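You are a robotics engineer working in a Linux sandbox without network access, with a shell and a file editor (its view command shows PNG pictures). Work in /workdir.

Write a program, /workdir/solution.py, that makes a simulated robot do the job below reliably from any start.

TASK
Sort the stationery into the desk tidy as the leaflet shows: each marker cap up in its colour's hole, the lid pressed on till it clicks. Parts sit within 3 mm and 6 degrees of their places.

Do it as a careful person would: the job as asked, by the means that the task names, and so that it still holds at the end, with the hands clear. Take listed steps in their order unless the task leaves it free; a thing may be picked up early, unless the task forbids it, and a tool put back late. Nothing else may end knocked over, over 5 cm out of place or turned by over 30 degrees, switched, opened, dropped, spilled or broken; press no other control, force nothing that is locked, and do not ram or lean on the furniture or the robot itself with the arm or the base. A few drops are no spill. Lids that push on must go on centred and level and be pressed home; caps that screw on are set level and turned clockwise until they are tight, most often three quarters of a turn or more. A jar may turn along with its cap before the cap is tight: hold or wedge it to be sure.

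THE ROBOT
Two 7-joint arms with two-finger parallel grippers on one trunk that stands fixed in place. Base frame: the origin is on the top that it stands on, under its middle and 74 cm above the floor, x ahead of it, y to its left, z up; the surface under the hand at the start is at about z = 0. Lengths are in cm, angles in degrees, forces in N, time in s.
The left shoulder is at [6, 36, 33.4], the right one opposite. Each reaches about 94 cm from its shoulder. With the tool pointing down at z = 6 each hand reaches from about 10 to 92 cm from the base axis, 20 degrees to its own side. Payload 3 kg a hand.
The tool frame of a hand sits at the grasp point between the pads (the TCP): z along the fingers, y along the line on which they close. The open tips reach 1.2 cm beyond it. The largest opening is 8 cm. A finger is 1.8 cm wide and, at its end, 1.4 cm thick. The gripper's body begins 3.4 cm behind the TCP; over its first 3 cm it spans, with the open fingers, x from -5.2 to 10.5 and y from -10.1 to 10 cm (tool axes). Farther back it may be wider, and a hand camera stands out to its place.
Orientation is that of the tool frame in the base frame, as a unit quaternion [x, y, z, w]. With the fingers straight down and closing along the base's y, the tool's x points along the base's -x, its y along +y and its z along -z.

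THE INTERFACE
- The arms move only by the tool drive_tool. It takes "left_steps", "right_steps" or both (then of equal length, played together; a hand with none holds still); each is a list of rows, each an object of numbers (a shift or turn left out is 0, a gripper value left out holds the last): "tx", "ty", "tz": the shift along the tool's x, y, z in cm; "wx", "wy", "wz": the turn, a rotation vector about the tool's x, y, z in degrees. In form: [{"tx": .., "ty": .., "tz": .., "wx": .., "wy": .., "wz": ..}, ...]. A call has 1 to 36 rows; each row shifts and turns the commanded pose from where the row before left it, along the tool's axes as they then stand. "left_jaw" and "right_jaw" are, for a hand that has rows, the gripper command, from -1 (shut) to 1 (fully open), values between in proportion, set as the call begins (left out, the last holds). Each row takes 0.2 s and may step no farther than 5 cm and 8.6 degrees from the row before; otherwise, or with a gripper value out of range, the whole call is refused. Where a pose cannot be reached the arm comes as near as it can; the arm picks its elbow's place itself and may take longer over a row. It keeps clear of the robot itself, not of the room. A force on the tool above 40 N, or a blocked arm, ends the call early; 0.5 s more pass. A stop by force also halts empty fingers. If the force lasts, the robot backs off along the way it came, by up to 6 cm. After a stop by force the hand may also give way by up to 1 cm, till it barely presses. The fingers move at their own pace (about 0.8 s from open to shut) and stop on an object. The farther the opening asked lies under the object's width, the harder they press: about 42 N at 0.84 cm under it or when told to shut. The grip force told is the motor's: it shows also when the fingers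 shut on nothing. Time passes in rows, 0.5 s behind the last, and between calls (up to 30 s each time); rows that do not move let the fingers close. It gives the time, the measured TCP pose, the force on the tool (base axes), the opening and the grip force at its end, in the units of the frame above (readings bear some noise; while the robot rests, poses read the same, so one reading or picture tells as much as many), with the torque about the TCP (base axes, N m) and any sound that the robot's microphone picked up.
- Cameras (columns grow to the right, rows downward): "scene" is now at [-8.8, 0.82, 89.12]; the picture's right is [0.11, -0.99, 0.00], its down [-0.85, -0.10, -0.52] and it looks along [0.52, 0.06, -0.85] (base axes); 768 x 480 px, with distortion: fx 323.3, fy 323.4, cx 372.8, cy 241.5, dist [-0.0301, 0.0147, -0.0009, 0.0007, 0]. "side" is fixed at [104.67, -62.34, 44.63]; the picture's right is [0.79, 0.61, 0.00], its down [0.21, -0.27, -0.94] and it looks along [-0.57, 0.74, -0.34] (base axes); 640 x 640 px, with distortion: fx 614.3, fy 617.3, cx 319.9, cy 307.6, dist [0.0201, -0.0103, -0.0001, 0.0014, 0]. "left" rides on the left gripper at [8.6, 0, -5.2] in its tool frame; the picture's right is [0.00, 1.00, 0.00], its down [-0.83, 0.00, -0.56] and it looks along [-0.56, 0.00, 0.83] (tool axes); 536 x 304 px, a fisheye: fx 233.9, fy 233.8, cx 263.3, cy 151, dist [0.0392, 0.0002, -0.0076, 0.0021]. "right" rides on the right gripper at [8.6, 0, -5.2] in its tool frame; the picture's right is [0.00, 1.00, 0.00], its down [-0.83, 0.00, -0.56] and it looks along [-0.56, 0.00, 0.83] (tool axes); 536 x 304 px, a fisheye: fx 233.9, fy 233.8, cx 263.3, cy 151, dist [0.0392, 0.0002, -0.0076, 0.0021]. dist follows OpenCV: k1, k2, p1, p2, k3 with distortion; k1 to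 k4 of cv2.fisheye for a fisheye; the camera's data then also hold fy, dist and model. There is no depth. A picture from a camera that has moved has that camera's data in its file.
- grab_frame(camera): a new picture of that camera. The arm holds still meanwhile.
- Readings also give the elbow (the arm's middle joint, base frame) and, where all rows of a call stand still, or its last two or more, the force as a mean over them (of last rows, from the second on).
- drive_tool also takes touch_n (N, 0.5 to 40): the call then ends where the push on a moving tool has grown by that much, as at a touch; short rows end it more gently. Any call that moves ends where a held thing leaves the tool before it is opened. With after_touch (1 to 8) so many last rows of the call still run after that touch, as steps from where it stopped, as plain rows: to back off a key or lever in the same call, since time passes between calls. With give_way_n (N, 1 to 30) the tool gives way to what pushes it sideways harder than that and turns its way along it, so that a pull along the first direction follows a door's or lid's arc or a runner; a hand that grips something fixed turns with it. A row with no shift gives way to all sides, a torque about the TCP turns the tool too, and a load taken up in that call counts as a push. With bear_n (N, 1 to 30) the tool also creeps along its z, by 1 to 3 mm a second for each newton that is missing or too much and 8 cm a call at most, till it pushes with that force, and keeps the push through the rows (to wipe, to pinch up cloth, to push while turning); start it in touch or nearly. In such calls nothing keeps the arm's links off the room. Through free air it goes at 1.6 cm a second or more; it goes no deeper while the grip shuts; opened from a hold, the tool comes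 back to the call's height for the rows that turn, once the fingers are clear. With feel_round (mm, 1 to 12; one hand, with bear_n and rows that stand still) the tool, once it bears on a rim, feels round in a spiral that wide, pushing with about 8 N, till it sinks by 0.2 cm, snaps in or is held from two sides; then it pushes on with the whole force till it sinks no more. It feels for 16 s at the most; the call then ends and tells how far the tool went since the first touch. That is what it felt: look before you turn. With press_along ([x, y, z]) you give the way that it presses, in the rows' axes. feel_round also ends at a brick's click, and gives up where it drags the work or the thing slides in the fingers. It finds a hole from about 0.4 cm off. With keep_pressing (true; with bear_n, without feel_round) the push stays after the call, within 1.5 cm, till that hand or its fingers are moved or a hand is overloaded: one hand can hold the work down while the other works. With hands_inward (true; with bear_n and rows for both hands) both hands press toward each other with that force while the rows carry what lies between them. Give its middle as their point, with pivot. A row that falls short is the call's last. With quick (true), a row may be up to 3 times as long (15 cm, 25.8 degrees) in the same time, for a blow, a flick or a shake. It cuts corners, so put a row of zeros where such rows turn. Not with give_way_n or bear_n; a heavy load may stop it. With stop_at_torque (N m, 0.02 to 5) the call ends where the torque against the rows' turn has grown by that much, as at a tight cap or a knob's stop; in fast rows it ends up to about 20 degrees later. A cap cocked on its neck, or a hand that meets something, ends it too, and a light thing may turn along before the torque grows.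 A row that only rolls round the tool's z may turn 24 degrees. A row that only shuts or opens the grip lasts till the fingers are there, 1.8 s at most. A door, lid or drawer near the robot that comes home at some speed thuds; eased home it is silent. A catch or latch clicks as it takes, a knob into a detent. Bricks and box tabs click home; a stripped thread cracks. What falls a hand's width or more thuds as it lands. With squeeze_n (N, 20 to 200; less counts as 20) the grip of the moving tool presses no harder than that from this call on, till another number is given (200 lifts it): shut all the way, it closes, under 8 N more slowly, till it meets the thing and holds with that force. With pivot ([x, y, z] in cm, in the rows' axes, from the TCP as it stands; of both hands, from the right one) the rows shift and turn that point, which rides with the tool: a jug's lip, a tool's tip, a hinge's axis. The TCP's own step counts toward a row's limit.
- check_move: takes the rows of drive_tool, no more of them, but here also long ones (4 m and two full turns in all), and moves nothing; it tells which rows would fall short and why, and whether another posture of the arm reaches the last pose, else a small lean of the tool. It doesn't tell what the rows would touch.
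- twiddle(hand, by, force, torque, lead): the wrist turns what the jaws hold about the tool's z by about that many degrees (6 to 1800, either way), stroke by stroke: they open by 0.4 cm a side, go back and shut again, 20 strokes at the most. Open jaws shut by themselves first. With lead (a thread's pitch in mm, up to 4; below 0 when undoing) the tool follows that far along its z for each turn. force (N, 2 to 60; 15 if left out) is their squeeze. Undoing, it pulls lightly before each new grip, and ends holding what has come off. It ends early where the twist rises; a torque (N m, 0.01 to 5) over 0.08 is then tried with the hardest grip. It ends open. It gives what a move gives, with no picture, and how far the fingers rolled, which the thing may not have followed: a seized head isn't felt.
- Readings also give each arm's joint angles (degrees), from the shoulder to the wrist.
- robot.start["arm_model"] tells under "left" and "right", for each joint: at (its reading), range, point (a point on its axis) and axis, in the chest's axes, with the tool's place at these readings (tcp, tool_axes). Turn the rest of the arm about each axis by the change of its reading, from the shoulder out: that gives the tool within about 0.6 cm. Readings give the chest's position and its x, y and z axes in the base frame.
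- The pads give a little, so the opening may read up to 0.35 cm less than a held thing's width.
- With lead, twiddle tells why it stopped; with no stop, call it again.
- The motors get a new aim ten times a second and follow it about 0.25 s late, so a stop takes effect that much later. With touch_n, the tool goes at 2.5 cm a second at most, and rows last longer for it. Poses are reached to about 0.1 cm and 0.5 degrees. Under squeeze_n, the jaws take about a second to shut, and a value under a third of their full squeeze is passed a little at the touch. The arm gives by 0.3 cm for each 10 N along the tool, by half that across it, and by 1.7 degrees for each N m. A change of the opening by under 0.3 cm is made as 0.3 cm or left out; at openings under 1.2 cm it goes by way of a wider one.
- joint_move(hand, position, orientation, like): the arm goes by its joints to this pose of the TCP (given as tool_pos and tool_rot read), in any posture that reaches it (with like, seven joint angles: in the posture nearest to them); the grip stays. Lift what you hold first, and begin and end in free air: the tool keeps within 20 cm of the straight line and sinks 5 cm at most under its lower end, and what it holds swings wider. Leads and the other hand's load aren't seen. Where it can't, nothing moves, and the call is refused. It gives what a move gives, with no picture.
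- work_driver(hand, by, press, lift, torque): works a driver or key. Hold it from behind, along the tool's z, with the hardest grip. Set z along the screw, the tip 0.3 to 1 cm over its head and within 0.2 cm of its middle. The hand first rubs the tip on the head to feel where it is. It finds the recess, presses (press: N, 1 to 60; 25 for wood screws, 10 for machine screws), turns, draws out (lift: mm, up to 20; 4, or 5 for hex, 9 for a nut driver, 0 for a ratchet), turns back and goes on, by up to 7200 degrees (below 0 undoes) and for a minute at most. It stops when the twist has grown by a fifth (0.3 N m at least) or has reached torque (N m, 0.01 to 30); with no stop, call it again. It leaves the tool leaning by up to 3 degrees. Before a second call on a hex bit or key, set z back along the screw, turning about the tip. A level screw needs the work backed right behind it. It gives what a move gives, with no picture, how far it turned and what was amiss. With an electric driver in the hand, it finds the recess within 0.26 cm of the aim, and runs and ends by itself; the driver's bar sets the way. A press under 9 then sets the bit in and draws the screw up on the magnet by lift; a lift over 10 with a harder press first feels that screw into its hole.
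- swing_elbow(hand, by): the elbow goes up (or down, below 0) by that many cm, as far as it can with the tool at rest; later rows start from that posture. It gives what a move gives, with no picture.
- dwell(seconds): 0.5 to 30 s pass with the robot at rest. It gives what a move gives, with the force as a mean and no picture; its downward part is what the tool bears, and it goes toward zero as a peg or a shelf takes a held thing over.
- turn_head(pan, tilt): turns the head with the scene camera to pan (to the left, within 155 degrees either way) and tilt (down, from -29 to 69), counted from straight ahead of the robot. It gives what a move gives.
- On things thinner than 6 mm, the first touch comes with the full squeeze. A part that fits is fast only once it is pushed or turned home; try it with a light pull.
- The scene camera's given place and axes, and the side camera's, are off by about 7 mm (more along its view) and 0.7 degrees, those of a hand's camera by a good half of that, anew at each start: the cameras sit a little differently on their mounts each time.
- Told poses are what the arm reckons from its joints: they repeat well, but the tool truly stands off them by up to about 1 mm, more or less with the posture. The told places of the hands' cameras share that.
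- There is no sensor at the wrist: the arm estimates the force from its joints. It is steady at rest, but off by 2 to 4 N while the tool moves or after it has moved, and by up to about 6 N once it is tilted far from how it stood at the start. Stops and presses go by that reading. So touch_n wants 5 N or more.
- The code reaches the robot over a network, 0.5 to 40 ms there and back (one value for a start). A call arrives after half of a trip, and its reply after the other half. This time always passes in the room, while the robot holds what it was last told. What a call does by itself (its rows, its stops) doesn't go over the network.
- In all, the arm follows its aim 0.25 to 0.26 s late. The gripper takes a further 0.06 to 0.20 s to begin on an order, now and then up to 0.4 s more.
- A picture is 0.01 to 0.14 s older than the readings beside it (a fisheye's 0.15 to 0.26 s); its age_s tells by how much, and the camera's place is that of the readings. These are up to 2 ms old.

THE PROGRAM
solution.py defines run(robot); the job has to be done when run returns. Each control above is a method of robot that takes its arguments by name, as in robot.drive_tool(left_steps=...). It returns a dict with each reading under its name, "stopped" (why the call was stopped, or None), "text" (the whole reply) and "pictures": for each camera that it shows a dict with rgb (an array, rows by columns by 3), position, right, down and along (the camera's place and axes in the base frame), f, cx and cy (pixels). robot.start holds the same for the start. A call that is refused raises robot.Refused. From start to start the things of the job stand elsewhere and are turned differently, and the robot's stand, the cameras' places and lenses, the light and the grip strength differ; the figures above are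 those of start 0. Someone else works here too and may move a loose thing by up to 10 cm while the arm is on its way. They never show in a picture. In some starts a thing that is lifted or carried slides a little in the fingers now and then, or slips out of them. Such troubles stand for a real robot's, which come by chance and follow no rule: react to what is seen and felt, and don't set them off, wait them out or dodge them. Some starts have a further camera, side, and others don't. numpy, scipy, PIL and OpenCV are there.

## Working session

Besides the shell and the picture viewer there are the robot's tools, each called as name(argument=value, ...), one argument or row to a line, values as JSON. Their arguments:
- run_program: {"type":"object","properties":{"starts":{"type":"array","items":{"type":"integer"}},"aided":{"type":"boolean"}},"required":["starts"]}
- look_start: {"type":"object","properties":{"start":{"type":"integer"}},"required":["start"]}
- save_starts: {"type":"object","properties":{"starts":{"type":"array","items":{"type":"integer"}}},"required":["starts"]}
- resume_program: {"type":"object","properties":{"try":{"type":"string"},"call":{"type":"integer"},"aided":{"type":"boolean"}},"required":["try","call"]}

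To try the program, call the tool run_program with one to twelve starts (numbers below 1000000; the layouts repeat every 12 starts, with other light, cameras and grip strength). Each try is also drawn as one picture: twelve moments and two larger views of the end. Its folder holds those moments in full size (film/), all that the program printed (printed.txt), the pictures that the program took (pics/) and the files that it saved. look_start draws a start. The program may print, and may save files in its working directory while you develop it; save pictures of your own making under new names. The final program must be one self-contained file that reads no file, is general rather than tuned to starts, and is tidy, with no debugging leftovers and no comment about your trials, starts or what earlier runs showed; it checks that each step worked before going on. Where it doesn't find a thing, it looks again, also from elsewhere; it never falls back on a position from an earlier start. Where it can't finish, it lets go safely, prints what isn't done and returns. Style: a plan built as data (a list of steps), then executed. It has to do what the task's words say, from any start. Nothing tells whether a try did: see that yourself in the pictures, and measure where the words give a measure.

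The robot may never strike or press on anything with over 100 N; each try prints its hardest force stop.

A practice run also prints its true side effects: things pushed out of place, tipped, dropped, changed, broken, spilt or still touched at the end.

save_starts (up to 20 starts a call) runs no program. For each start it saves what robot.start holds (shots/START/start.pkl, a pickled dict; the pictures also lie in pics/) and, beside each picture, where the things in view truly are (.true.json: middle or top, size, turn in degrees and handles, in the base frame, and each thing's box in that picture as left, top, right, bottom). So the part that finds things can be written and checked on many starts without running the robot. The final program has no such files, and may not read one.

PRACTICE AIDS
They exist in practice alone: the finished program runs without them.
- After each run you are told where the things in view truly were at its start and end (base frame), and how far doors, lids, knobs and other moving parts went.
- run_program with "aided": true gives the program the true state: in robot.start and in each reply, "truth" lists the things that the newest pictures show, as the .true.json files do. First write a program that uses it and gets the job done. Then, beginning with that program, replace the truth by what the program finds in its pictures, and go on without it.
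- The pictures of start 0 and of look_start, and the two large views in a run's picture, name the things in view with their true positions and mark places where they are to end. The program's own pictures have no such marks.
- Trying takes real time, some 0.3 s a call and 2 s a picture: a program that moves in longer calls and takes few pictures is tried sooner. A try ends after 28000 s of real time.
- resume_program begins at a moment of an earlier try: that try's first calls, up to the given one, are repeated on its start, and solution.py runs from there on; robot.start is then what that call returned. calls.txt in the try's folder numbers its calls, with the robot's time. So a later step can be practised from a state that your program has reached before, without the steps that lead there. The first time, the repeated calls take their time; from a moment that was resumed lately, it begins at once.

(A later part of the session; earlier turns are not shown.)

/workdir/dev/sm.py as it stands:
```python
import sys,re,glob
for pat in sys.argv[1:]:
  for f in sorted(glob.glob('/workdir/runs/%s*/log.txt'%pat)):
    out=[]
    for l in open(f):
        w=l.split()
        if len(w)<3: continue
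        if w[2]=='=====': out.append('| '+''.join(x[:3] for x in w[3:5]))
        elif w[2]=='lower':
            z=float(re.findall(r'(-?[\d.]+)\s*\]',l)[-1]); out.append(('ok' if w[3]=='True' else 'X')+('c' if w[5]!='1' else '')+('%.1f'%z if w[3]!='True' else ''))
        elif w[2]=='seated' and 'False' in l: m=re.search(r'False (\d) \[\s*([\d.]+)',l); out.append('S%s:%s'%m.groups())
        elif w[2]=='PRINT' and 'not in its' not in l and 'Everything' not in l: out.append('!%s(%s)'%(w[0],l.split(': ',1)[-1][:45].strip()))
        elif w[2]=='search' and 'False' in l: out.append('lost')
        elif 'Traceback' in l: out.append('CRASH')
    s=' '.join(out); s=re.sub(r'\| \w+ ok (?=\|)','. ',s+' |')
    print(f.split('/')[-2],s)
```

run_program(
  starts=[194,200,201,202,203,204,205,206,207,208,209,210],
  aided=true,
)

```text
start 194: the program ran to its end; ended at 1507 s after 868 calls; force stops 0; side effects: none; picture: runs/026_start194/film.png
truly, at the start (base frame, cm): bamboo base middle [46.5, 16.8, 1.8], turned 90.0 degrees; mesh pot middle [42.5, -8.2, 5.4], turned 98.0 degrees; marker grid middle [54.5, -8.7, 3.1], turned 170.0 degrees; red flipchart marker middle [62.8, -1.9, 1.7], turned 96.0 degrees; black flipchart marker middle [62.7, 4.3, 1.7], turned -94.0 degrees; green flipchart marker middle [62.6, 10.1, 1.7], turned 83.0 degrees; blue flipchart marker middle [62.6, 15.8, 1.7], turned 94.0 degrees; frosted case middle [46.0, 41.8, 3.2], turned -178.0 degrees; divider middle [48.0, -21.7, 3.4], turned 90.0 degrees; memo block middle [60.8, 21.7, 1.8], turned 96.0 degrees; divider middle [48.0, -17.7, 3.4], turned 90.0 degrees; memo block middle [67.3, 34.1, 1.8], turned -134.0 degrees; big pink clip middle [65.0, -11.2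, 1.4], turned 160.0 degrees; big green clip middle [64.5, 44.8, 1.4], turned 25.0 degrees; frosted lid middle [46.0, 55.0, 2.3], turned 180.0 degrees; stationery board middle [52.5, 17.8, 0.5], turned 90.0 degrees
truly, at the end (base frame, cm): bamboo base middle [46.7, 16.9, 1.8], turned 90.0 degrees; mesh pot middle [46.7, 5.2, 6.4], turned 90.0 degrees; marker grid middle [46.7, 5.2, 10.9], turned 90.0 degrees; red flipchart marker middle [48.4, 3.4, 9.1], turned 45.0 degrees; black flipchart marker middle [44.9, 3.4, 9.1], turned 1.0 degrees; green flipchart marker middle [48.4, 6.9, 9.1], turned 112.0 degrees; blue flipchart marker middle [44.8, 6.9, 9.1], turned 179.0 degrees; frosted case middle [46.6, 22.0, 4.2], turned 90.0 degrees; divider middle [46.6, 18.3, 4.3], turned -90.0 degrees; memo block middle [46.6, 22.0, 3.2], turned -90.0 degrees; divider middle [46.6, 25.7, 4.3], turned -90.0 degrees; memo block middle [46.5, 22.0, 4.9], turned -89.0 degrees; big pink clip middle [46.7, 15.2, 2.8], turned 90.0 degrees; big green clip middle [46.6, 28.8, 2.8], turned 90.0 degrees; frosted lid middle [46.6, 22.0, 7.1], turned 90.0 degrees; slotted block middle [48.0, -19.7, 1.7], turned 90.0 degrees
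green clip: not in its place
Everything is in its place.

start 200: the program ran to its end; ended at 1763 s after 976 calls; force stops 0; side effects: none; picture: runs/026_start200/film.png
truly, at the start (base frame, cm): bamboo base middle [46.5, 11.8, 1.8], turned 90.0 degrees; mesh pot middle [42.5, -13.2, 5.4], turned 98.0 degrees; marker grid middle [54.5, -13.7, 3.1], turned 170.0 degrees; red flipchart marker middle [62.8, -6.9, 1.7], turned 96.0 degrees; black flipchart marker middle [62.7, -0.6, 1.7], turned -94.0 degrees; green flipchart marker middle [62.6, 5.1, 1.7], turned 83.0 degrees; blue flipchart marker middle [62.6, 10.9, 1.7], turned 94.0 degrees; frosted case middle [46.0, 36.8, 3.2], turned -178.0 degrees; divider middle [48.0, -26.7, 3.4], turned 90.0 degrees; memo block middle [68.1, 19.0, 1.8], turned -7.0 degrees; divider middle [48.0, -22.7, 3.4], turned 90.0 degrees; memo block middle [59.8, 24.0, 1.8], turned -163.0 degrees; big pink clip middle [65.0, -16.2, 1.4], turned 160.0 degrees; big green clip middle [64.5, 39.9, 1.4], turned 25.0 degrees; frosted lid middle [36.0, 50.5, 2.3], turned 179.0 degrees; slotted block middle [48.0, -24.7, 1.7], turned 90.0 degrees
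truly, at the end (base frame, cm): bamboo base middle [46.8, 11.9, 1.8], turned 90.0 degrees; mesh pot middle [46.7, 0.2, 6.4], turned 90.0 degrees; marker grid middle [46.7, 0.2, 10.9], turned 90.0 degrees; red flipchart marker middle [48.5, -1.6, 9.1], turned 45.0 degrees; black flipchart marker middle [44.9, -1.5, 9.1], turned 0.0 degrees; green flipchart marker middle [48.4, 1.9, 9.1], turned 113.0 degrees; blue flipchart marker middle [44.9, 1.9, 9.1], turned 178.0 degrees; frosted case middle [46.8, 17.1, 4.2], turned 90.0 degrees; divider middle [46.9, 13.3, 4.3], turned -90.0 degrees; memo block middle [46.9, 17.1, 4.9], turned 90.0 degrees; divider middle [46.9, 20.8, 4.3], turned -90.0 degrees; memo block middle [46.8, 17.0, 3.2], turned -90.0 degrees; big pink clip middle [46.8, 10.1, 2.8], turned 90.0 degrees; big green clip middle [46.9, 23.9, 2.8], turned 90.0 degrees; frosted lid middle [46.8, 17.1, 7.1], turned 90.0 degrees; slotted block middle [48.0, -24.9, 1.7], turned 91.0 degrees
case: the case doesn't sit in the hand as it should
first memo block: stopped in row 4 (left hand): the held thing left the tool; the commanded pose is now the measured one
green clip: not in its place
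Everything is in its place.

start 201: the program ran to its end; ended at 1415 s after 814 calls; force stops 0; side effects: none; picture: runs/026_start201/film.png
truly, at the start (base frame, cm): bamboo base middle [46.5, 11.8, 1.8], turned 90.0 degrees; mesh pot middle [37.1, -14.5, 5.4], turned 21.0 degrees; marker grid middle [54.5, -13.7, 3.1], turned 170.0 degrees; red flipchart marker middle [62.8, -6.9, 1.7], turned 96.0 degrees; black flipchart marker middle [62.7, -0.7, 1.7], turned -94.0 degrees; green flipchart marker middle [62.6, 5.1, 1.7], turned 83.0 degrees; blue flipchart marker middle [62.6, 10.8, 1.7], turned 94.0 degrees; frosted case middle [46.0, 36.8, 3.2], turned -178.0 degrees; divider middle [48.0, -26.7, 3.4], turned 90.0 degrees; memo block middle [56.8, 26.4, 1.8], turned -177.0 degrees; divider middle [48.0, -22.7, 3.4], turned 90.0 degrees; memo block middle [69.5, 27.6, 1.8], turned 166.0 degrees; big pink clip middle [65.0, -16.2, 1.4], turned 160.0 degrees; big green clip middle [64.5, 39.8, 1.4], turned 25.0 degrees; frosted lid middle [46.0, 50.0, 2.3], turned 180.0 degrees; slotted block middle [48.0, -24.7, 1.7], turned 90.0 degrees
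truly, at the end (base frame, cm): bamboo base middle [46.7, 11.9, 1.8], turned 90.0 degrees; mesh pot middle [46.8, 0.1, 6.4], turned 0.0 degrees; marker grid middle [46.8, 0.2, 10.9], turned 90.0 degrees; red flipchart marker middle [48.5, -1.6, 9.1], turned 44.0 degrees; black flipchart marker middle [45.1, -1.6, 9.1], turned 0.0 degrees; green flipchart marker middle [48.5, 1.9, 9.1], turned 112.0 degrees; blue flipchart marker middle [44.9, 1.9, 9.1], turned -180.0 degrees; frosted case middle [46.7, 17.1, 4.2], turned 90.0 degrees; divider middle [46.7, 13.3, 4.3], turned -90.0 degrees; memo block middle [46.7, 16.9, 3.2], turned -91.0 degrees; divider middle [46.7, 20.8, 4.3], turned -90.0 degrees; memo block middle [46.8, 17.0, 4.9], turned -90.0 degrees; big pink clip middle [46.6, 10.1, 2.8], turned 90.0 degrees; big green clip middle [46.7, 24.0, 2.8], turned 90.0 degrees; frosted lid middle [46.7, 17.1, 7.1], turned 90.0 degrees; slotted block middle [48.0, -24.6, 1.7], turned 90.0 degrees
green clip: not in its place
Everything is in its place.

start 202: the program ran to its end; ended at 1423 s after 810 calls; force stops 0; side effects: none; picture: runs/026_start202/film.png
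truly, at the start (base frame, cm): bamboo base middle [46.5, 11.8, 1.8], turned 90.0 degrees; mesh pot middle [33.4, -16.0, 5.3], turned 157.0 degrees; marker grid middle [54.5, -13.7, 3.1], turned 170.0 degrees; red flipchart marker middle [62.8, -6.9, 1.7], turned 96.0 degrees; black flipchart marker middle [62.7, -0.7, 1.7], turned -94.0 degrees; green flipchart marker middle [62.6, 5.1, 1.7], turned 83.0 degrees; blue flipchart marker middle [62.6, 10.8, 1.7], turned 94.0 degrees; frosted case middle [46.0, 36.8, 3.2], turned -178.0 degrees; divider middle [48.0, -26.7, 3.4], turned 90.0 degrees; memo block middle [63.5, 18.8, 1.8], turned 81.0 degrees; divider middle [48.0, -22.7, 3.4], turned 90.0 degrees; memo block middle [66.5, 28.1, 1.8], turned 76.0 degrees; big pink clip middle [65.0, -16.2, 1.4], turned 160.0 degrees; big green clip middle [64.5, 39.8, 1.4], turned 25.0 degrees; frosted lid middle [46.0, 50.0, 2.3], turned -180.0 degrees; stationery board middle [52.5, 12.8, 0.5], turned 90.0 degrees
truly, at the end (base frame, cm): bamboo base middle [46.7, 11.8, 1.8], turned 90.0 degrees; mesh pot middle [46.7, 0.1, 6.4], turned 90.0 degrees; marker grid middle [46.7, 0.1, 10.9], turned 90.0 degrees; red flipchart marker middle [48.5, -1.6, 9.1], turned 45.0 degrees; black flipchart marker middle [44.9, -1.6, 9.1], turned 0.0 degrees; green flipchart marker middle [48.5, 1.9, 9.1], turned 113.0 degrees; blue flipchart marker middle [44.8, 1.8, 9.1], turned 179.0 degrees; frosted case middle [46.6, 17.1, 4.2], turned 90.0 degrees; divider middle [46.6, 13.3, 4.3], turned -90.0 degrees; memo block middle [46.7, 17.1, 3.2], turned 90.0 degrees; divider middle [46.6, 20.8, 4.3], turned -90.0 degrees; memo block middle [46.6, 17.0, 4.9], turned 90.0 degrees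; big pink clip middle [46.6, 10.2, 2.8], turned 91.0 degrees; big green clip middle [46.7, 23.9, 2.8], turned 90.0 degrees; frosted lid middle [46.6, 17.1, 7.1], turned 90.0 degrees; slotted block middle [48.0, -24.7, 1.7], turned 90.0 degrees
pink clip: not in its place
Everything is in its place.

start 203: the program ran to its end; ended at 1343 s after 787 calls; force stops 0; side effects: none; picture: runs/026_start203/film.png
truly, at the start (base frame, cm): bamboo base middle [41.5, 11.8, 1.8], turned 90.0 degrees; mesh pot middle [35.1, -12.1, 5.4], turned -59.0 degrees; marker grid middle [49.5, -13.7, 3.1], turned 170.0 degrees; red flipchart marker middle [57.8, -6.9, 1.7], turned 96.0 degrees; black flipchart marker middle [57.7, -0.6, 1.7], turned -94.0 degrees; green flipchart marker middle [57.6, 5.1, 1.7], turned 83.0 degrees; blue flipchart marker middle [57.6, 10.9, 1.7], turned 94.0 degrees; frosted case middle [41.0, 36.8, 3.2], turned -178.0 degrees; divider middle [43.0, -26.7, 3.4], turned 90.0 degrees; memo block middle [58.5, 18.8, 1.8], turned 81.0 degrees; divider middle [43.0, -22.7, 3.4], turned 90.0 degrees; memo block middle [63.4, 29.2, 1.8], turned -107.0 degrees; big pink clip middle [60.0, -16.2, 1.4], turned 160.0 degrees; big green clip middle [59.5, 39.9, 1.4], turned 25.0 degrees; frosted lid middle [41.0, 50.0, 2.3], turned -180.0 degrees; slotted block middle [43.0, -24.7, 1.7], turned 90.0 degrees
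truly, at the end (base frame, cm): bamboo base middle [41.6, 11.8, 1.8], turned 90.0 degrees; mesh pot middle [41.5, 0.0, 6.4], turned -90.0 degrees; marker grid middle [41.5, 0.1, 10.9], turned 90.0 degrees; red flipchart marker middle [43.2, -1.6, 9.1], turned 45.0 degrees; black flipchart marker middle [39.6, -1.6, 9.1], turned 0.0 degrees; green flipchart marker middle [43.3, 1.9, 9.1], turned 115.0 degrees; blue flipchart marker middle [39.8, 1.8, 9.1], turned 180.0 degrees; frosted case middle [41.5, 16.9, 4.2], turned 90.0 degrees; divider middle [41.5, 20.7, 4.3], turned -90.0 degrees; memo block middle [41.5, 16.9, 3.2], turned 90.0 degrees; divider middle [41.5, 13.1, 4.3], turned -90.0 degrees; memo block middle [41.4, 17.0, 4.9], turned -91.0 degrees; big pink clip middle [41.4, 10.1, 2.8], turned 90.0 degrees; big green clip middle [41.5, 23.9, 2.8], turned 90.0 degrees; frosted lid middle [41.5, 16.9, 7.1], turned 90.0 degrees; slotted block middle [43.0, -24.7, 1.7], turned 90.0 degrees
Everything is in its place.

start 204: the program ran to its end; ended at 1312 s after 727 calls; force stops 0; side effects: none; picture: runs/026_start204/film.png
truly, at the start (base frame, cm): bamboo base middle [41.5, 11.8, 1.8], turned 90.0 degrees; mesh pot middle [32.1, -22.6, 5.4], turned 175.0 degrees; marker grid middle [49.5, -13.7, 3.1], turned 170.0 degrees; red flipchart marker middle [57.8, -6.9, 1.7], turned 96.0 degrees; black flipchart marker middle [57.7, -0.7, 1.7], turned -94.0 degrees; green flipchart marker middle [57.6, 5.1, 1.7], turned 83.0 degrees; blue flipchart marker middle [57.6, 10.8, 1.7], turned 94.0 degrees; frosted case middle [41.0, 36.8, 3.2], turned -178.0 degrees; divider middle [43.0, -26.7, 3.4], turned 90.0 degrees;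 memo block middle [58.5, 18.8, 1.8], turned 81.0 degrees; divider middle [43.0, -22.7, 3.4], turned 90.0 degrees; memo block middle [59.5, 28.3, 1.8], turned 104.0 degrees; big pink clip middle [60.0, -16.2, 1.4], turned 160.0 degrees; big green clip middle [59.5, 39.8, 1.4], turned 25.0 degrees; frosted lid middle [41.0, 50.0, 2.3], turned 180.0 degrees; slotted block middle [43.0, -24.7, 1.7], turned 90.0 degrees
truly, at the end (base frame, cm): bamboo base middle [41.7, 11.7, 1.8], turned 90.0 degrees; mesh pot middle [41.7, -0.1, 6.4], turned 0.0 degrees; marker grid middle [41.6, 0.0, 10.9], turned 90.0 degrees; red flipchart marker middle [43.4, -1.8, 9.1], turned 44.0 degrees; black flipchart marker middle [39.8, -1.7, 9.1], turned 0.0 degrees; green flipchart marker middle [43.5, 1.6, 9.1], turned 112.0 degrees; blue flipchart marker middle [40.0, 1.6, 9.1], turned 180.0 degrees; frosted case middle [41.7, 16.9, 4.2], turned 90.0 degrees; divider middle [41.7, 13.2, 4.3], turned -90.0 degrees; memo block middle [58.5, 18.8, 1.8], turned 81.0 degrees; divider middle [41.9, 19.0, 6.1], turned -102.0 degrees; memo block middle [59.5, 28.3, 1.8], turned 104.0 degrees; big pink clip middle [60.0, -16.3, 1.4], turned 160.0 degrees; big green clip middle [59.5, 39.8, 1.4], turned 25.0 degrees; frosted lid middle [41.0, 50.0, 2.3], turned -180.0 degrees; slotted block middle [43.0, -24.7, 1.7], turned 90.0 degrees
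second divider: stopped in row 35 (right hand): the held thing left the tool; the commanded pose is now the measured one
second divider: there is no way to take the second divider to its place
second divider: there is no way to take the second divider to its place
second divider: there is no way to take the second divider to its place
second divider: there is no way to take the second divider to its place
second divider: there is no way to take the second divider to its place
second divider: there is no way to take the second divider to its place
second divider: there is no way to take the second divider to its place
Not done: second divider, first memo block, second memo block, pink clip, green clip, lid
                                        ~~~~~~~~~~~~~^^
  File "solution.py", line 1812, in run
    if not self.complete(stage) or earlier and not self.recheck(earlier):
           ~~~~~~~~~~~~~^^^^^^^
  File "solution.py", line 1781, in complete
    if step not in self.done and self.do(step):
                                 ~~~~~~~^^^^^^
  File "solution.py", line 1855, in g
    r = f(s, *a, **k)
  File "solution.py", line 1772, in do
    print(f"{step.thing}: {trouble}")
    ~~~~~^^^^^^^^^^^^^^^^^^^^^^^^^^^^
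  File "solution.py", line 1901, in print
    if _S['prints'] == _LIMIT: raise RuntimeError('enough')
                               ^^^^^^^^^^^^^^^^^^^^^^^^^^^^
RuntimeError: enough

start 205: the program ran to its end; ended at 1434 s after 820 calls; force stops 0; side effects: none; picture: runs/026_start205/film.png
truly, at the start (base frame, cm): bamboo base middle [46.5, 11.8, 1.8], turned 90.0 degrees; mesh pot middle [41.5, -11.7, 5.4], turned 86.0 degrees; marker grid middle [54.5, -13.7, 3.1], turned 170.0 degrees; red flipchart marker middle [62.8, -6.9, 1.7], turned 96.0 degrees; black flipchart marker middle [62.7, -0.7, 1.7], turned -94.0 degrees; green flipchart marker middle [62.6, 5.1, 1.7], turned 83.0 degrees; blue flipchart marker middle [62.6, 10.8, 1.7], turned 94.0 degrees; frosted case middle [46.0, 36.8, 3.2], turned -178.0 degrees; divider middle [48.0, -26.7, 3.4], turned 90.0 degrees; memo block middle [63.5, 18.8, 1.8], turned 81.0 degrees; divider middle [48.0, -22.7, 3.4], turned 90.0 degrees; memo block middle [63.6, 29.3, 1.8], turned 145.0 degrees; big pink clip middle [65.0, -16.2, 1.4], turned 160.0 degrees; big green clip middle [64.5, 39.8, 1.4], turned 25.0 degrees; frosted lid middle [46.0, 50.0, 2.3], turned 180.0 degrees; stationery board middle [52.5, 12.8, 0.5], turned 90.0 degrees
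truly, at the end (base frame, cm): bamboo base middle [46.7, 11.7, 1.8], turned 90.0 degrees; mesh pot middle [46.7, -0.1, 6.4], turned 90.0 degrees; marker grid middle [46.6, 0.0, 10.9], turned 90.0 degrees; red flipchart marker middle [48.5, -1.9, 9.1], turned 45.0 degrees; black flipchart marker middle [44.9, -1.8, 9.1], turned 0.0 degrees; green flipchart marker middle [48.4, 1.6, 9.1], turned 114.0 degrees; blue flipchart marker middle [44.9, 1.7, 9.1], turned 179.0 degrees; frosted case middle [46.7, 16.8, 4.2], turned 90.0 degrees; divider middle [46.7, 13.1, 4.3], turned -90.0 degrees; memo block middle [46.6, 16.8, 3.2], turned 90.0 degrees; divider middle [46.7, 20.5, 4.3], turned -90.0 degrees; memo block middle [46.7, 16.8, 4.9], turned -90.0 degrees; big pink clip middle [46.7, 9.9, 2.8], turned 91.0 degrees; big green clip middle [46.6, 23.7, 2.8], turned 90.0 degrees; frosted lid middle [46.7, 16.8, 7.1], turned 90.0 degrees; slotted block middle [48.0, -24.6, 1.7], turned 90.0 degrees
pink clip: not in its place
Everything is in its place.

start 206: the program ran to its end; ended at 1499 s after 856 calls; force stops 0; side effects: none; picture: runs/026_start206/film.png
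truly, at the start (base frame, cm): bamboo base middle [46.5, 16.8, 1.8], turned 90.0 degrees; mesh pot middle [42.5, -8.2, 5.4], turned 98.0 degrees; marker grid middle [54.5, -8.7, 3.1], turned 170.0 degrees; red flipchart marker middle [62.8, -1.9, 1.7], turned 96.0 degrees; black flipchart marker middle [62.7, 4.3, 1.7], turned -94.0 degrees; green flipchart marker middle [62.6, 10.1, 1.7], turned 83.0 degrees; blue flipchart marker middle [62.6, 15.8, 1.7], turned 94.0 degrees; frosted case middle [46.0, 41.8, 3.2], turned -178.0 degrees; divider middle [48.0, -21.7, 3.4], turned 90.0 degrees; memo block middle [60.8, 21.7, 1.8], turned 96.0 degrees; divider middle [48.0, -17.7, 3.4], turned 90.0 degrees; memo block middle [67.3, 34.1, 1.8], turned -134.0 degrees; big pink clip middle [65.0, -11.2, 1.4], turned 160.0 degrees; big green clip middle [64.5, 44.8, 1.4], turned 25.0 degrees; frosted lid middle [46.0, 55.0, 2.3], turned 180.0 degrees; slotted block middle [48.0, -19.7, 1.7], turned 90.0 degrees
truly, at the end (base frame, cm): bamboo base middle [46.6, 16.9, 1.8], turned 90.0 degrees; mesh pot middle [46.6, 5.1, 6.4], turned 90.0 degrees; marker grid middle [46.6, 5.2, 10.9], turned 90.0 degrees; red flipchart marker middle [48.4, 3.4, 9.1], turned 45.0 degrees; black flipchart marker middle [44.8, 3.4, 9.1], turned 0.0 degrees; green flipchart marker middle [48.4, 6.9, 9.1], turned 113.0 degrees; blue flipchart marker middle [44.7, 6.9, 9.1], turned 179.0 degrees; frosted case middle [46.6, 22.0, 4.2], turned 90.0 degrees; divider middle [46.6, 18.3, 4.3], turned -90.0 degrees; memo block middle [46.5, 22.1, 4.9], turned -90.0 degrees; divider middle [46.6, 25.8, 4.3], turned -90.0 degrees; memo block middle [46.5, 22.0, 3.2], turned -90.0 degrees;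 big pink clip middle [46.6, 15.2, 2.8], turned 91.0 degrees; big green clip middle [46.5, 28.9, 2.8], turned 91.0 degrees; frosted lid middle [46.6, 22.0, 7.1], turned 90.0 degrees; slotted block middle [48.0, -19.7, 1.7], turned 90.0 degrees
Everything is in its place.

start 207: the program ran to its end; ended at 1562 s after 882 calls; force stops 0; side effects: none; picture: runs/026_start207/film.png
truly, at the start (base frame, cm): bamboo base middle [46.5, 11.8, 1.8], turned 90.0 degrees; mesh pot middle [34.9, -19.2, 5.4], turned 107.0 degrees; marker grid middle [54.5, -13.7, 3.1], turned 170.0 degrees; red flipchart marker middle [62.8, -6.9, 1.7], turned 96.0 degrees; black flipchart marker middle [62.7, -0.6, 1.7], turned -94.0 degrees; green flipchart marker middle [62.6, 5.1, 1.7], turned 83.0 degrees; blue flipchart marker middle [62.6, 10.9, 1.7], turned 94.0 degrees; frosted case middle [46.0, 36.8, 3.2], turned -178.0 degrees; divider middle [48.0, -26.7, 3.4], turned 90.0 degrees; memo block middle [63.5, 18.8, 1.8], turned 81.0 degrees; divider middle [48.0, -22.7, 3.4], turned 90.0 degrees; memo block middle [64.5, 28.3, 1.8], turned 104.0 degrees; big pink clip middle [65.0, -16.2, 1.4], turned 160.0 degrees; big green clip middle [64.5, 39.9, 1.4], turned 25.0 degrees; frosted lid middle [46.0, 50.0, 2.3], turned -180.0 degrees; slotted block middle [48.0, -24.7, 1.7], turned 90.0 degrees
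truly, at the end (base frame, cm): bamboo base middle [46.6, 11.8, 1.8], turned 90.0 degrees; mesh pot middle [46.6, 0.0, 6.4], turned 90.0 degrees; marker grid middle [46.6, 0.0, 10.9], turned 90.0 degrees; red flipchart marker middle [48.4, -1.8, 9.1], turned 45.0 degrees; black flipchart marker middle [44.7, -1.7, 9.1], turned 0.0 degrees; green flipchart marker middle [48.3, 1.7, 9.1], turned 113.0 degrees; blue flipchart marker middle [44.9, 1.8, 9.1], turned 180.0 degrees; frosted case middle [46.6, 16.9, 4.2], turned 90.0 degrees; divider middle [46.5, 13.2, 4.3], turned -90.0 degrees; memo block middle [46.5, 16.9, 3.2], turned 91.0 degrees; divider middle [46.6, 20.6, 4.3], turned -90.0 degrees; memo block middle [46.6, 17.0, 4.9], turned 91.0 degrees; big pink clip middle [46.6, 9.9, 2.8], turned 91.0 degrees; big green clip middle [46.5, 23.8, 2.8], turned 90.0 degrees; frosted lid middle [46.6, 16.9, 7.1], turned 90.0 degrees; slotted block middle [48.0, -24.7, 1.7], turned 90.0 degrees
case: stopped in row 5 (left hand): the held thing left the tool; the commanded pose is now the measured one
pink clip: not in its place
Everything is in its place.

start 208: the program ran to its end; ended at 1553 s after 869 calls; force stops 0; side effects: none; picture: runs/026_start208/film.png
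truly, at the start (base frame, cm): bamboo base middle [46.5, 11.8, 1.8], turned 90.0 degrees; mesh pot middle [40.3, -14.1, 5.4], turned -163.0 degrees; marker grid middle [54.5, -13.7, 3.1], turned 170.0 degrees; red flipchart marker middle [62.8, -6.9, 1.7], turned 96.0 degrees; black flipchart marker middle [62.7, -0.7, 1.7], turned -94.0 degrees; green flipchart marker middle [62.6, 5.1, 1.7], turned 83.0 degrees; blue flipchart marker middle [62.6, 10.8, 1.7], turned 94.0 degrees; frosted case middle [46.0, 36.8, 3.2], turned -178.0 degrees; divider middle [48.0, -26.7, 3.4], turned 90.0 degrees; memo block middle [67.2, 19.2, 1.8], turned -91.0 degrees; divider middle [48.0, -22.7, 3.4], turned 90.0 degrees; memo block middle [64.5, 28.3, 1.8], turned 104.0 degrees; big pink clip middle [65.0, -16.2, 1.4], turned 160.0 degrees; big green clip middle [64.5, 39.8, 1.4], turned 25.0 degrees; frosted lid middle [46.0, 50.0, 2.3], turned 180.0 degrees; slotted block middle [48.0, -24.7, 1.7], turned 90.0 degrees
truly, at the end (base frame, cm): bamboo base middle [46.7, 11.8, 1.8], turned 90.0 degrees; mesh pot middle [46.7, 0.0, 6.4], turned 180.0 degrees; marker grid middle [46.7, 0.0, 10.9], turned 90.0 degrees; red flipchart marker middle [48.5, -1.8, 9.1], turned 45.0 degrees; black flipchart marker middle [44.9, -1.7, 9.1], turned 0.0 degrees; green flipchart marker middle [48.6, 1.8, 9.1], turned 113.0 degrees; blue flipchart marker middle [45.0, 1.7, 9.1], turned -178.0 degrees; frosted case middle [46.7, 17.0, 4.2], turned 90.0 degrees; divider middle [46.7, 13.3, 4.3], turned -90.0 degrees; memo block middle [46.7, 17.1, 3.2], turned -90.0 degrees; divider middle [46.7, 20.8, 4.3], turned -90.0 degrees; memo block middle [46.6, 17.1, 4.9], turned -90.0 degrees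; big pink clip middle [46.8, 10.1, 2.8], turned 90.0 degrees; big green clip middle [46.7, 23.9, 2.8], turned 91.0 degrees; frosted lid middle [46.7, 17.0, 7.1], turned 90.0 degrees; slotted block middle [48.0, -24.7, 1.7], turned 90.0 degrees
second memo block: the fingers didn't get hold of the second memo block
pink clip: not in its place
Everything is in its place.

start 209: the program ran to its end; ended at 1430 s after 832 calls; force stops 0; side effects: none; picture: runs/026_start209/film.png
truly, at the start (base frame, cm): bamboo base middle [46.5, 11.8, 1.8], turned 90.0 degrees; mesh pot middle [42.5, -13.2, 5.4], turned 98.0 degrees; marker grid middle [54.5, -13.7, 3.1], turned 170.0 degrees; red flipchart marker middle [62.8, -6.9, 1.7], turned 96.0 degrees; black flipchart marker middle [62.7, -0.6, 1.7], turned -94.0 degrees; green flipchart marker middle [62.6, 5.1, 1.7], turned 83.0 degrees; blue flipchart marker middle [62.6, 10.9, 1.7], turned 94.0 degrees; frosted case middle [46.0, 36.8, 3.2], turned -178.0 degrees; divider middle [48.0, -26.7, 3.4], turned 90.0 degrees; memo block middle [64.5, 24.1, 1.8], turned -74.0 degrees; divider middle [48.0, -22.7, 3.4], turned 90.0 degrees; memo block middle [65.2, 32.1, 1.8], turned 101.0 degrees; big pink clip middle [65.0, -16.2, 1.4], turned 160.0 degrees; big green clip middle [68.7, 42.3, 1.2], turned 75.0 degrees; frosted lid middle [46.0, 50.0, 2.3], turned -180.0 degrees; stationery board middle [52.5, 12.8, 0.5], turned 90.0 degrees
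truly, at the end (base frame, cm): bamboo base middle [46.7, 11.9, 1.8], turned 90.0 degrees; mesh pot middle [46.7, 0.1, 6.4], turned 90.0 degrees; marker grid middle [46.7, 0.2, 10.9], turned 90.0 degrees; red flipchart marker middle [48.6, -1.6, 9.1], turned 45.0 degrees; black flipchart marker middle [45.0, -1.5, 9.1], turned 1.0 degrees; green flipchart marker middle [48.4, 1.9, 9.1], turned 113.0 degrees; blue flipchart marker middle [44.8, 1.8, 9.1], turned -179.0 degrees; frosted case middle [46.6, 17.0, 4.2], turned 90.0 degrees; divider middle [46.6, 13.3, 4.3], turned -90.0 degrees; memo block middle [46.7, 17.0, 3.2], turned -90.0 degrees; divider middle [46.6, 20.8, 4.3], turned -90.0 degrees; memo block middle [46.6, 16.9, 4.9], turned 90.0 degrees; big pink clip middle [46.6, 10.1, 2.8], turned 90.0 degrees; big green clip middle [46.6, 23.9, 2.8], turned 90.0 degrees; frosted lid middle [46.6, 17.0, 7.1], turned 90.0 degrees; slotted block middle [48.0, -24.7, 1.7], turned 90.0 degrees
pink clip: not in its place
Everything is in its place.

start 210: the program ran to its end; ended at 1452 s after 822 calls; force stops 0; side effects: none; picture: runs/026_start210/film.png
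truly, at the start (base frame, cm): bamboo base middle [46.5, 11.8, 1.8], turned 90.0 degrees; mesh pot middle [42.5, -13.2, 5.4], turned 98.0 degrees; marker grid middle [54.5, -13.7, 3.1], turned 170.0 degrees; red flipchart marker middle [62.8, -6.9, 1.7], turned 96.0 degrees; black flipchart marker middle [62.7, -0.6, 1.7], turned -94.0 degrees; green flipchart marker middle [62.6, 5.1, 1.7], turned 83.0 degrees; blue flipchart marker middle [62.6, 10.9, 1.7], turned 94.0 degrees; frosted case middle [46.0, 36.8, 3.2], turned -178.0 degrees; divider middle [48.0, -26.7, 3.4], turned 90.0 degrees; memo block middle [65.7, 20.4, 1.8], turned 87.0 degrees; divider middle [48.0, -22.7, 3.4], turned 90.0 degrees; memo block middle [64.5, 28.3, 1.8], turned 104.0 degrees; big pink clip middle [65.0, -16.2, 1.4], turned 160.0 degrees; big green clip middle [64.5, 39.9, 1.4], turned 25.0 degrees; frosted lid middle [46.0, 50.0, 2.3], turned -180.0 degrees; stationery board middle [52.5, 12.8, 0.5], turned 90.0 degrees
truly, at the end (base frame, cm): bamboo base middle [46.6, 11.9, 1.8], turned 90.0 degrees; mesh pot middle [46.6, 0.2, 6.4], turned 90.0 degrees; marker grid middle [46.7, 0.2, 10.9], turned 90.0 degrees; red flipchart marker middle [48.4, -1.6, 9.1], turned 45.0 degrees; black flipchart marker middle [44.8, -1.5, 9.1], turned 1.0 degrees; green flipchart marker middle [48.4, 1.9, 9.1], turned 112.0 degrees; blue flipchart marker middle [45.0, 1.9, 9.1], turned 179.0 degrees; frosted case middle [46.6, 17.1, 4.2], turned 90.0 degrees; divider middle [46.6, 13.3, 4.3], turned -90.0 degrees; memo block middle [46.5, 17.0, 3.2], turned 90.0 degrees; divider middle [46.5, 20.8, 4.3], turned -90.0 degrees; memo block middle [46.6, 17.0, 4.9], turned 90.0 degrees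; big pink clip middle [46.6, 10.1, 2.8], turned 90.0 degrees; big green clip middle [46.7, 23.9, 2.8], turned 91.0 degrees; frosted lid middle [46.6, 17.1, 7.1], turned 90.0 degrees; slotted block middle [48.0, -24.7, 1.7], turned 90.0 degrees
pink clip: not in its place
Everything is in its place.
```

```bash
cd /workdir && ls && wc -l src/*.py && python3 dev/sm.py 026 | tail -40
```

```text
__pycache__
dev
pics
runs
shots
solution.py
src
start0
   16 src/00_head.py
  110 src/10_geometry.py
  285 src/20_shapes.py
  535 src/25_vision.py
   75 src/30_chain.py
  107 src/35_hand.py
  129 src/40_plan.py
  555 src/50_job.py
 1812 total
026_start194 | pot okc . . . . . | cas okc . . . . . | grecli ok S3:0.18 . |
026_start200 | pot lost okc . . . . . | cas Xc1.4 !442(the case doesn't sit in the hand as it should) okc . . | firmem !691(stopped in row 4 (left hand): the held thing) ok . . | grecli ok S3:0.17 . |
026_start201 | pot okc . . . . . | cas okc . . . . . | grecli ok S3:0.23 . |
026_start202 | pot okc . . . . . | cas okc . . . . | pincli ok S3:0.19 . . |
026_start203 | pot okc . . . . . | cas okc . . . . . . . |
026_start204 | pot okc . . . . . | cas okc . | secdiv !518(stopped in row 35 (right hand): the held thin) !568(there is no way to take the second divider to) !594(there is no way to take the second divider to) !620(there is no way to take the second divider to) | secdiv !646(there is no way to take the second divider to) !672(there is no way to take the second divider to) !698(there is no way to take the second divider to) !724(there is no way to take the second divider to) !727(second divider, first memo block, second memo) CRASH CRASH |
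026_start205 | pot okc . . . . . | cas okc . . . . | pincli ok S3:0.25 . . |
026_start206 | pot okc . . . . . | cas okc . . . . . . . |
026_start207 | pot okc . . | blumar X8.8 ok . . | cas !401(stopped in row 5 (left hand): the held thing) okc . . . . | pincli ok S3:0.2 . . |
026_start208 | pot okc . . . . . | cas okc . . . | secmem !606(the fingers didn't get hold of the second mem) ok | pincli ok S3:0.2 . . |
026_start209 | pot okc . . . . . | cas okc . . . . | pincli ok S3:0.26 . . |
026_start210 | pot okc . . . . . | cas okc . . . . | pincli ok S3:0.19 . . |
```

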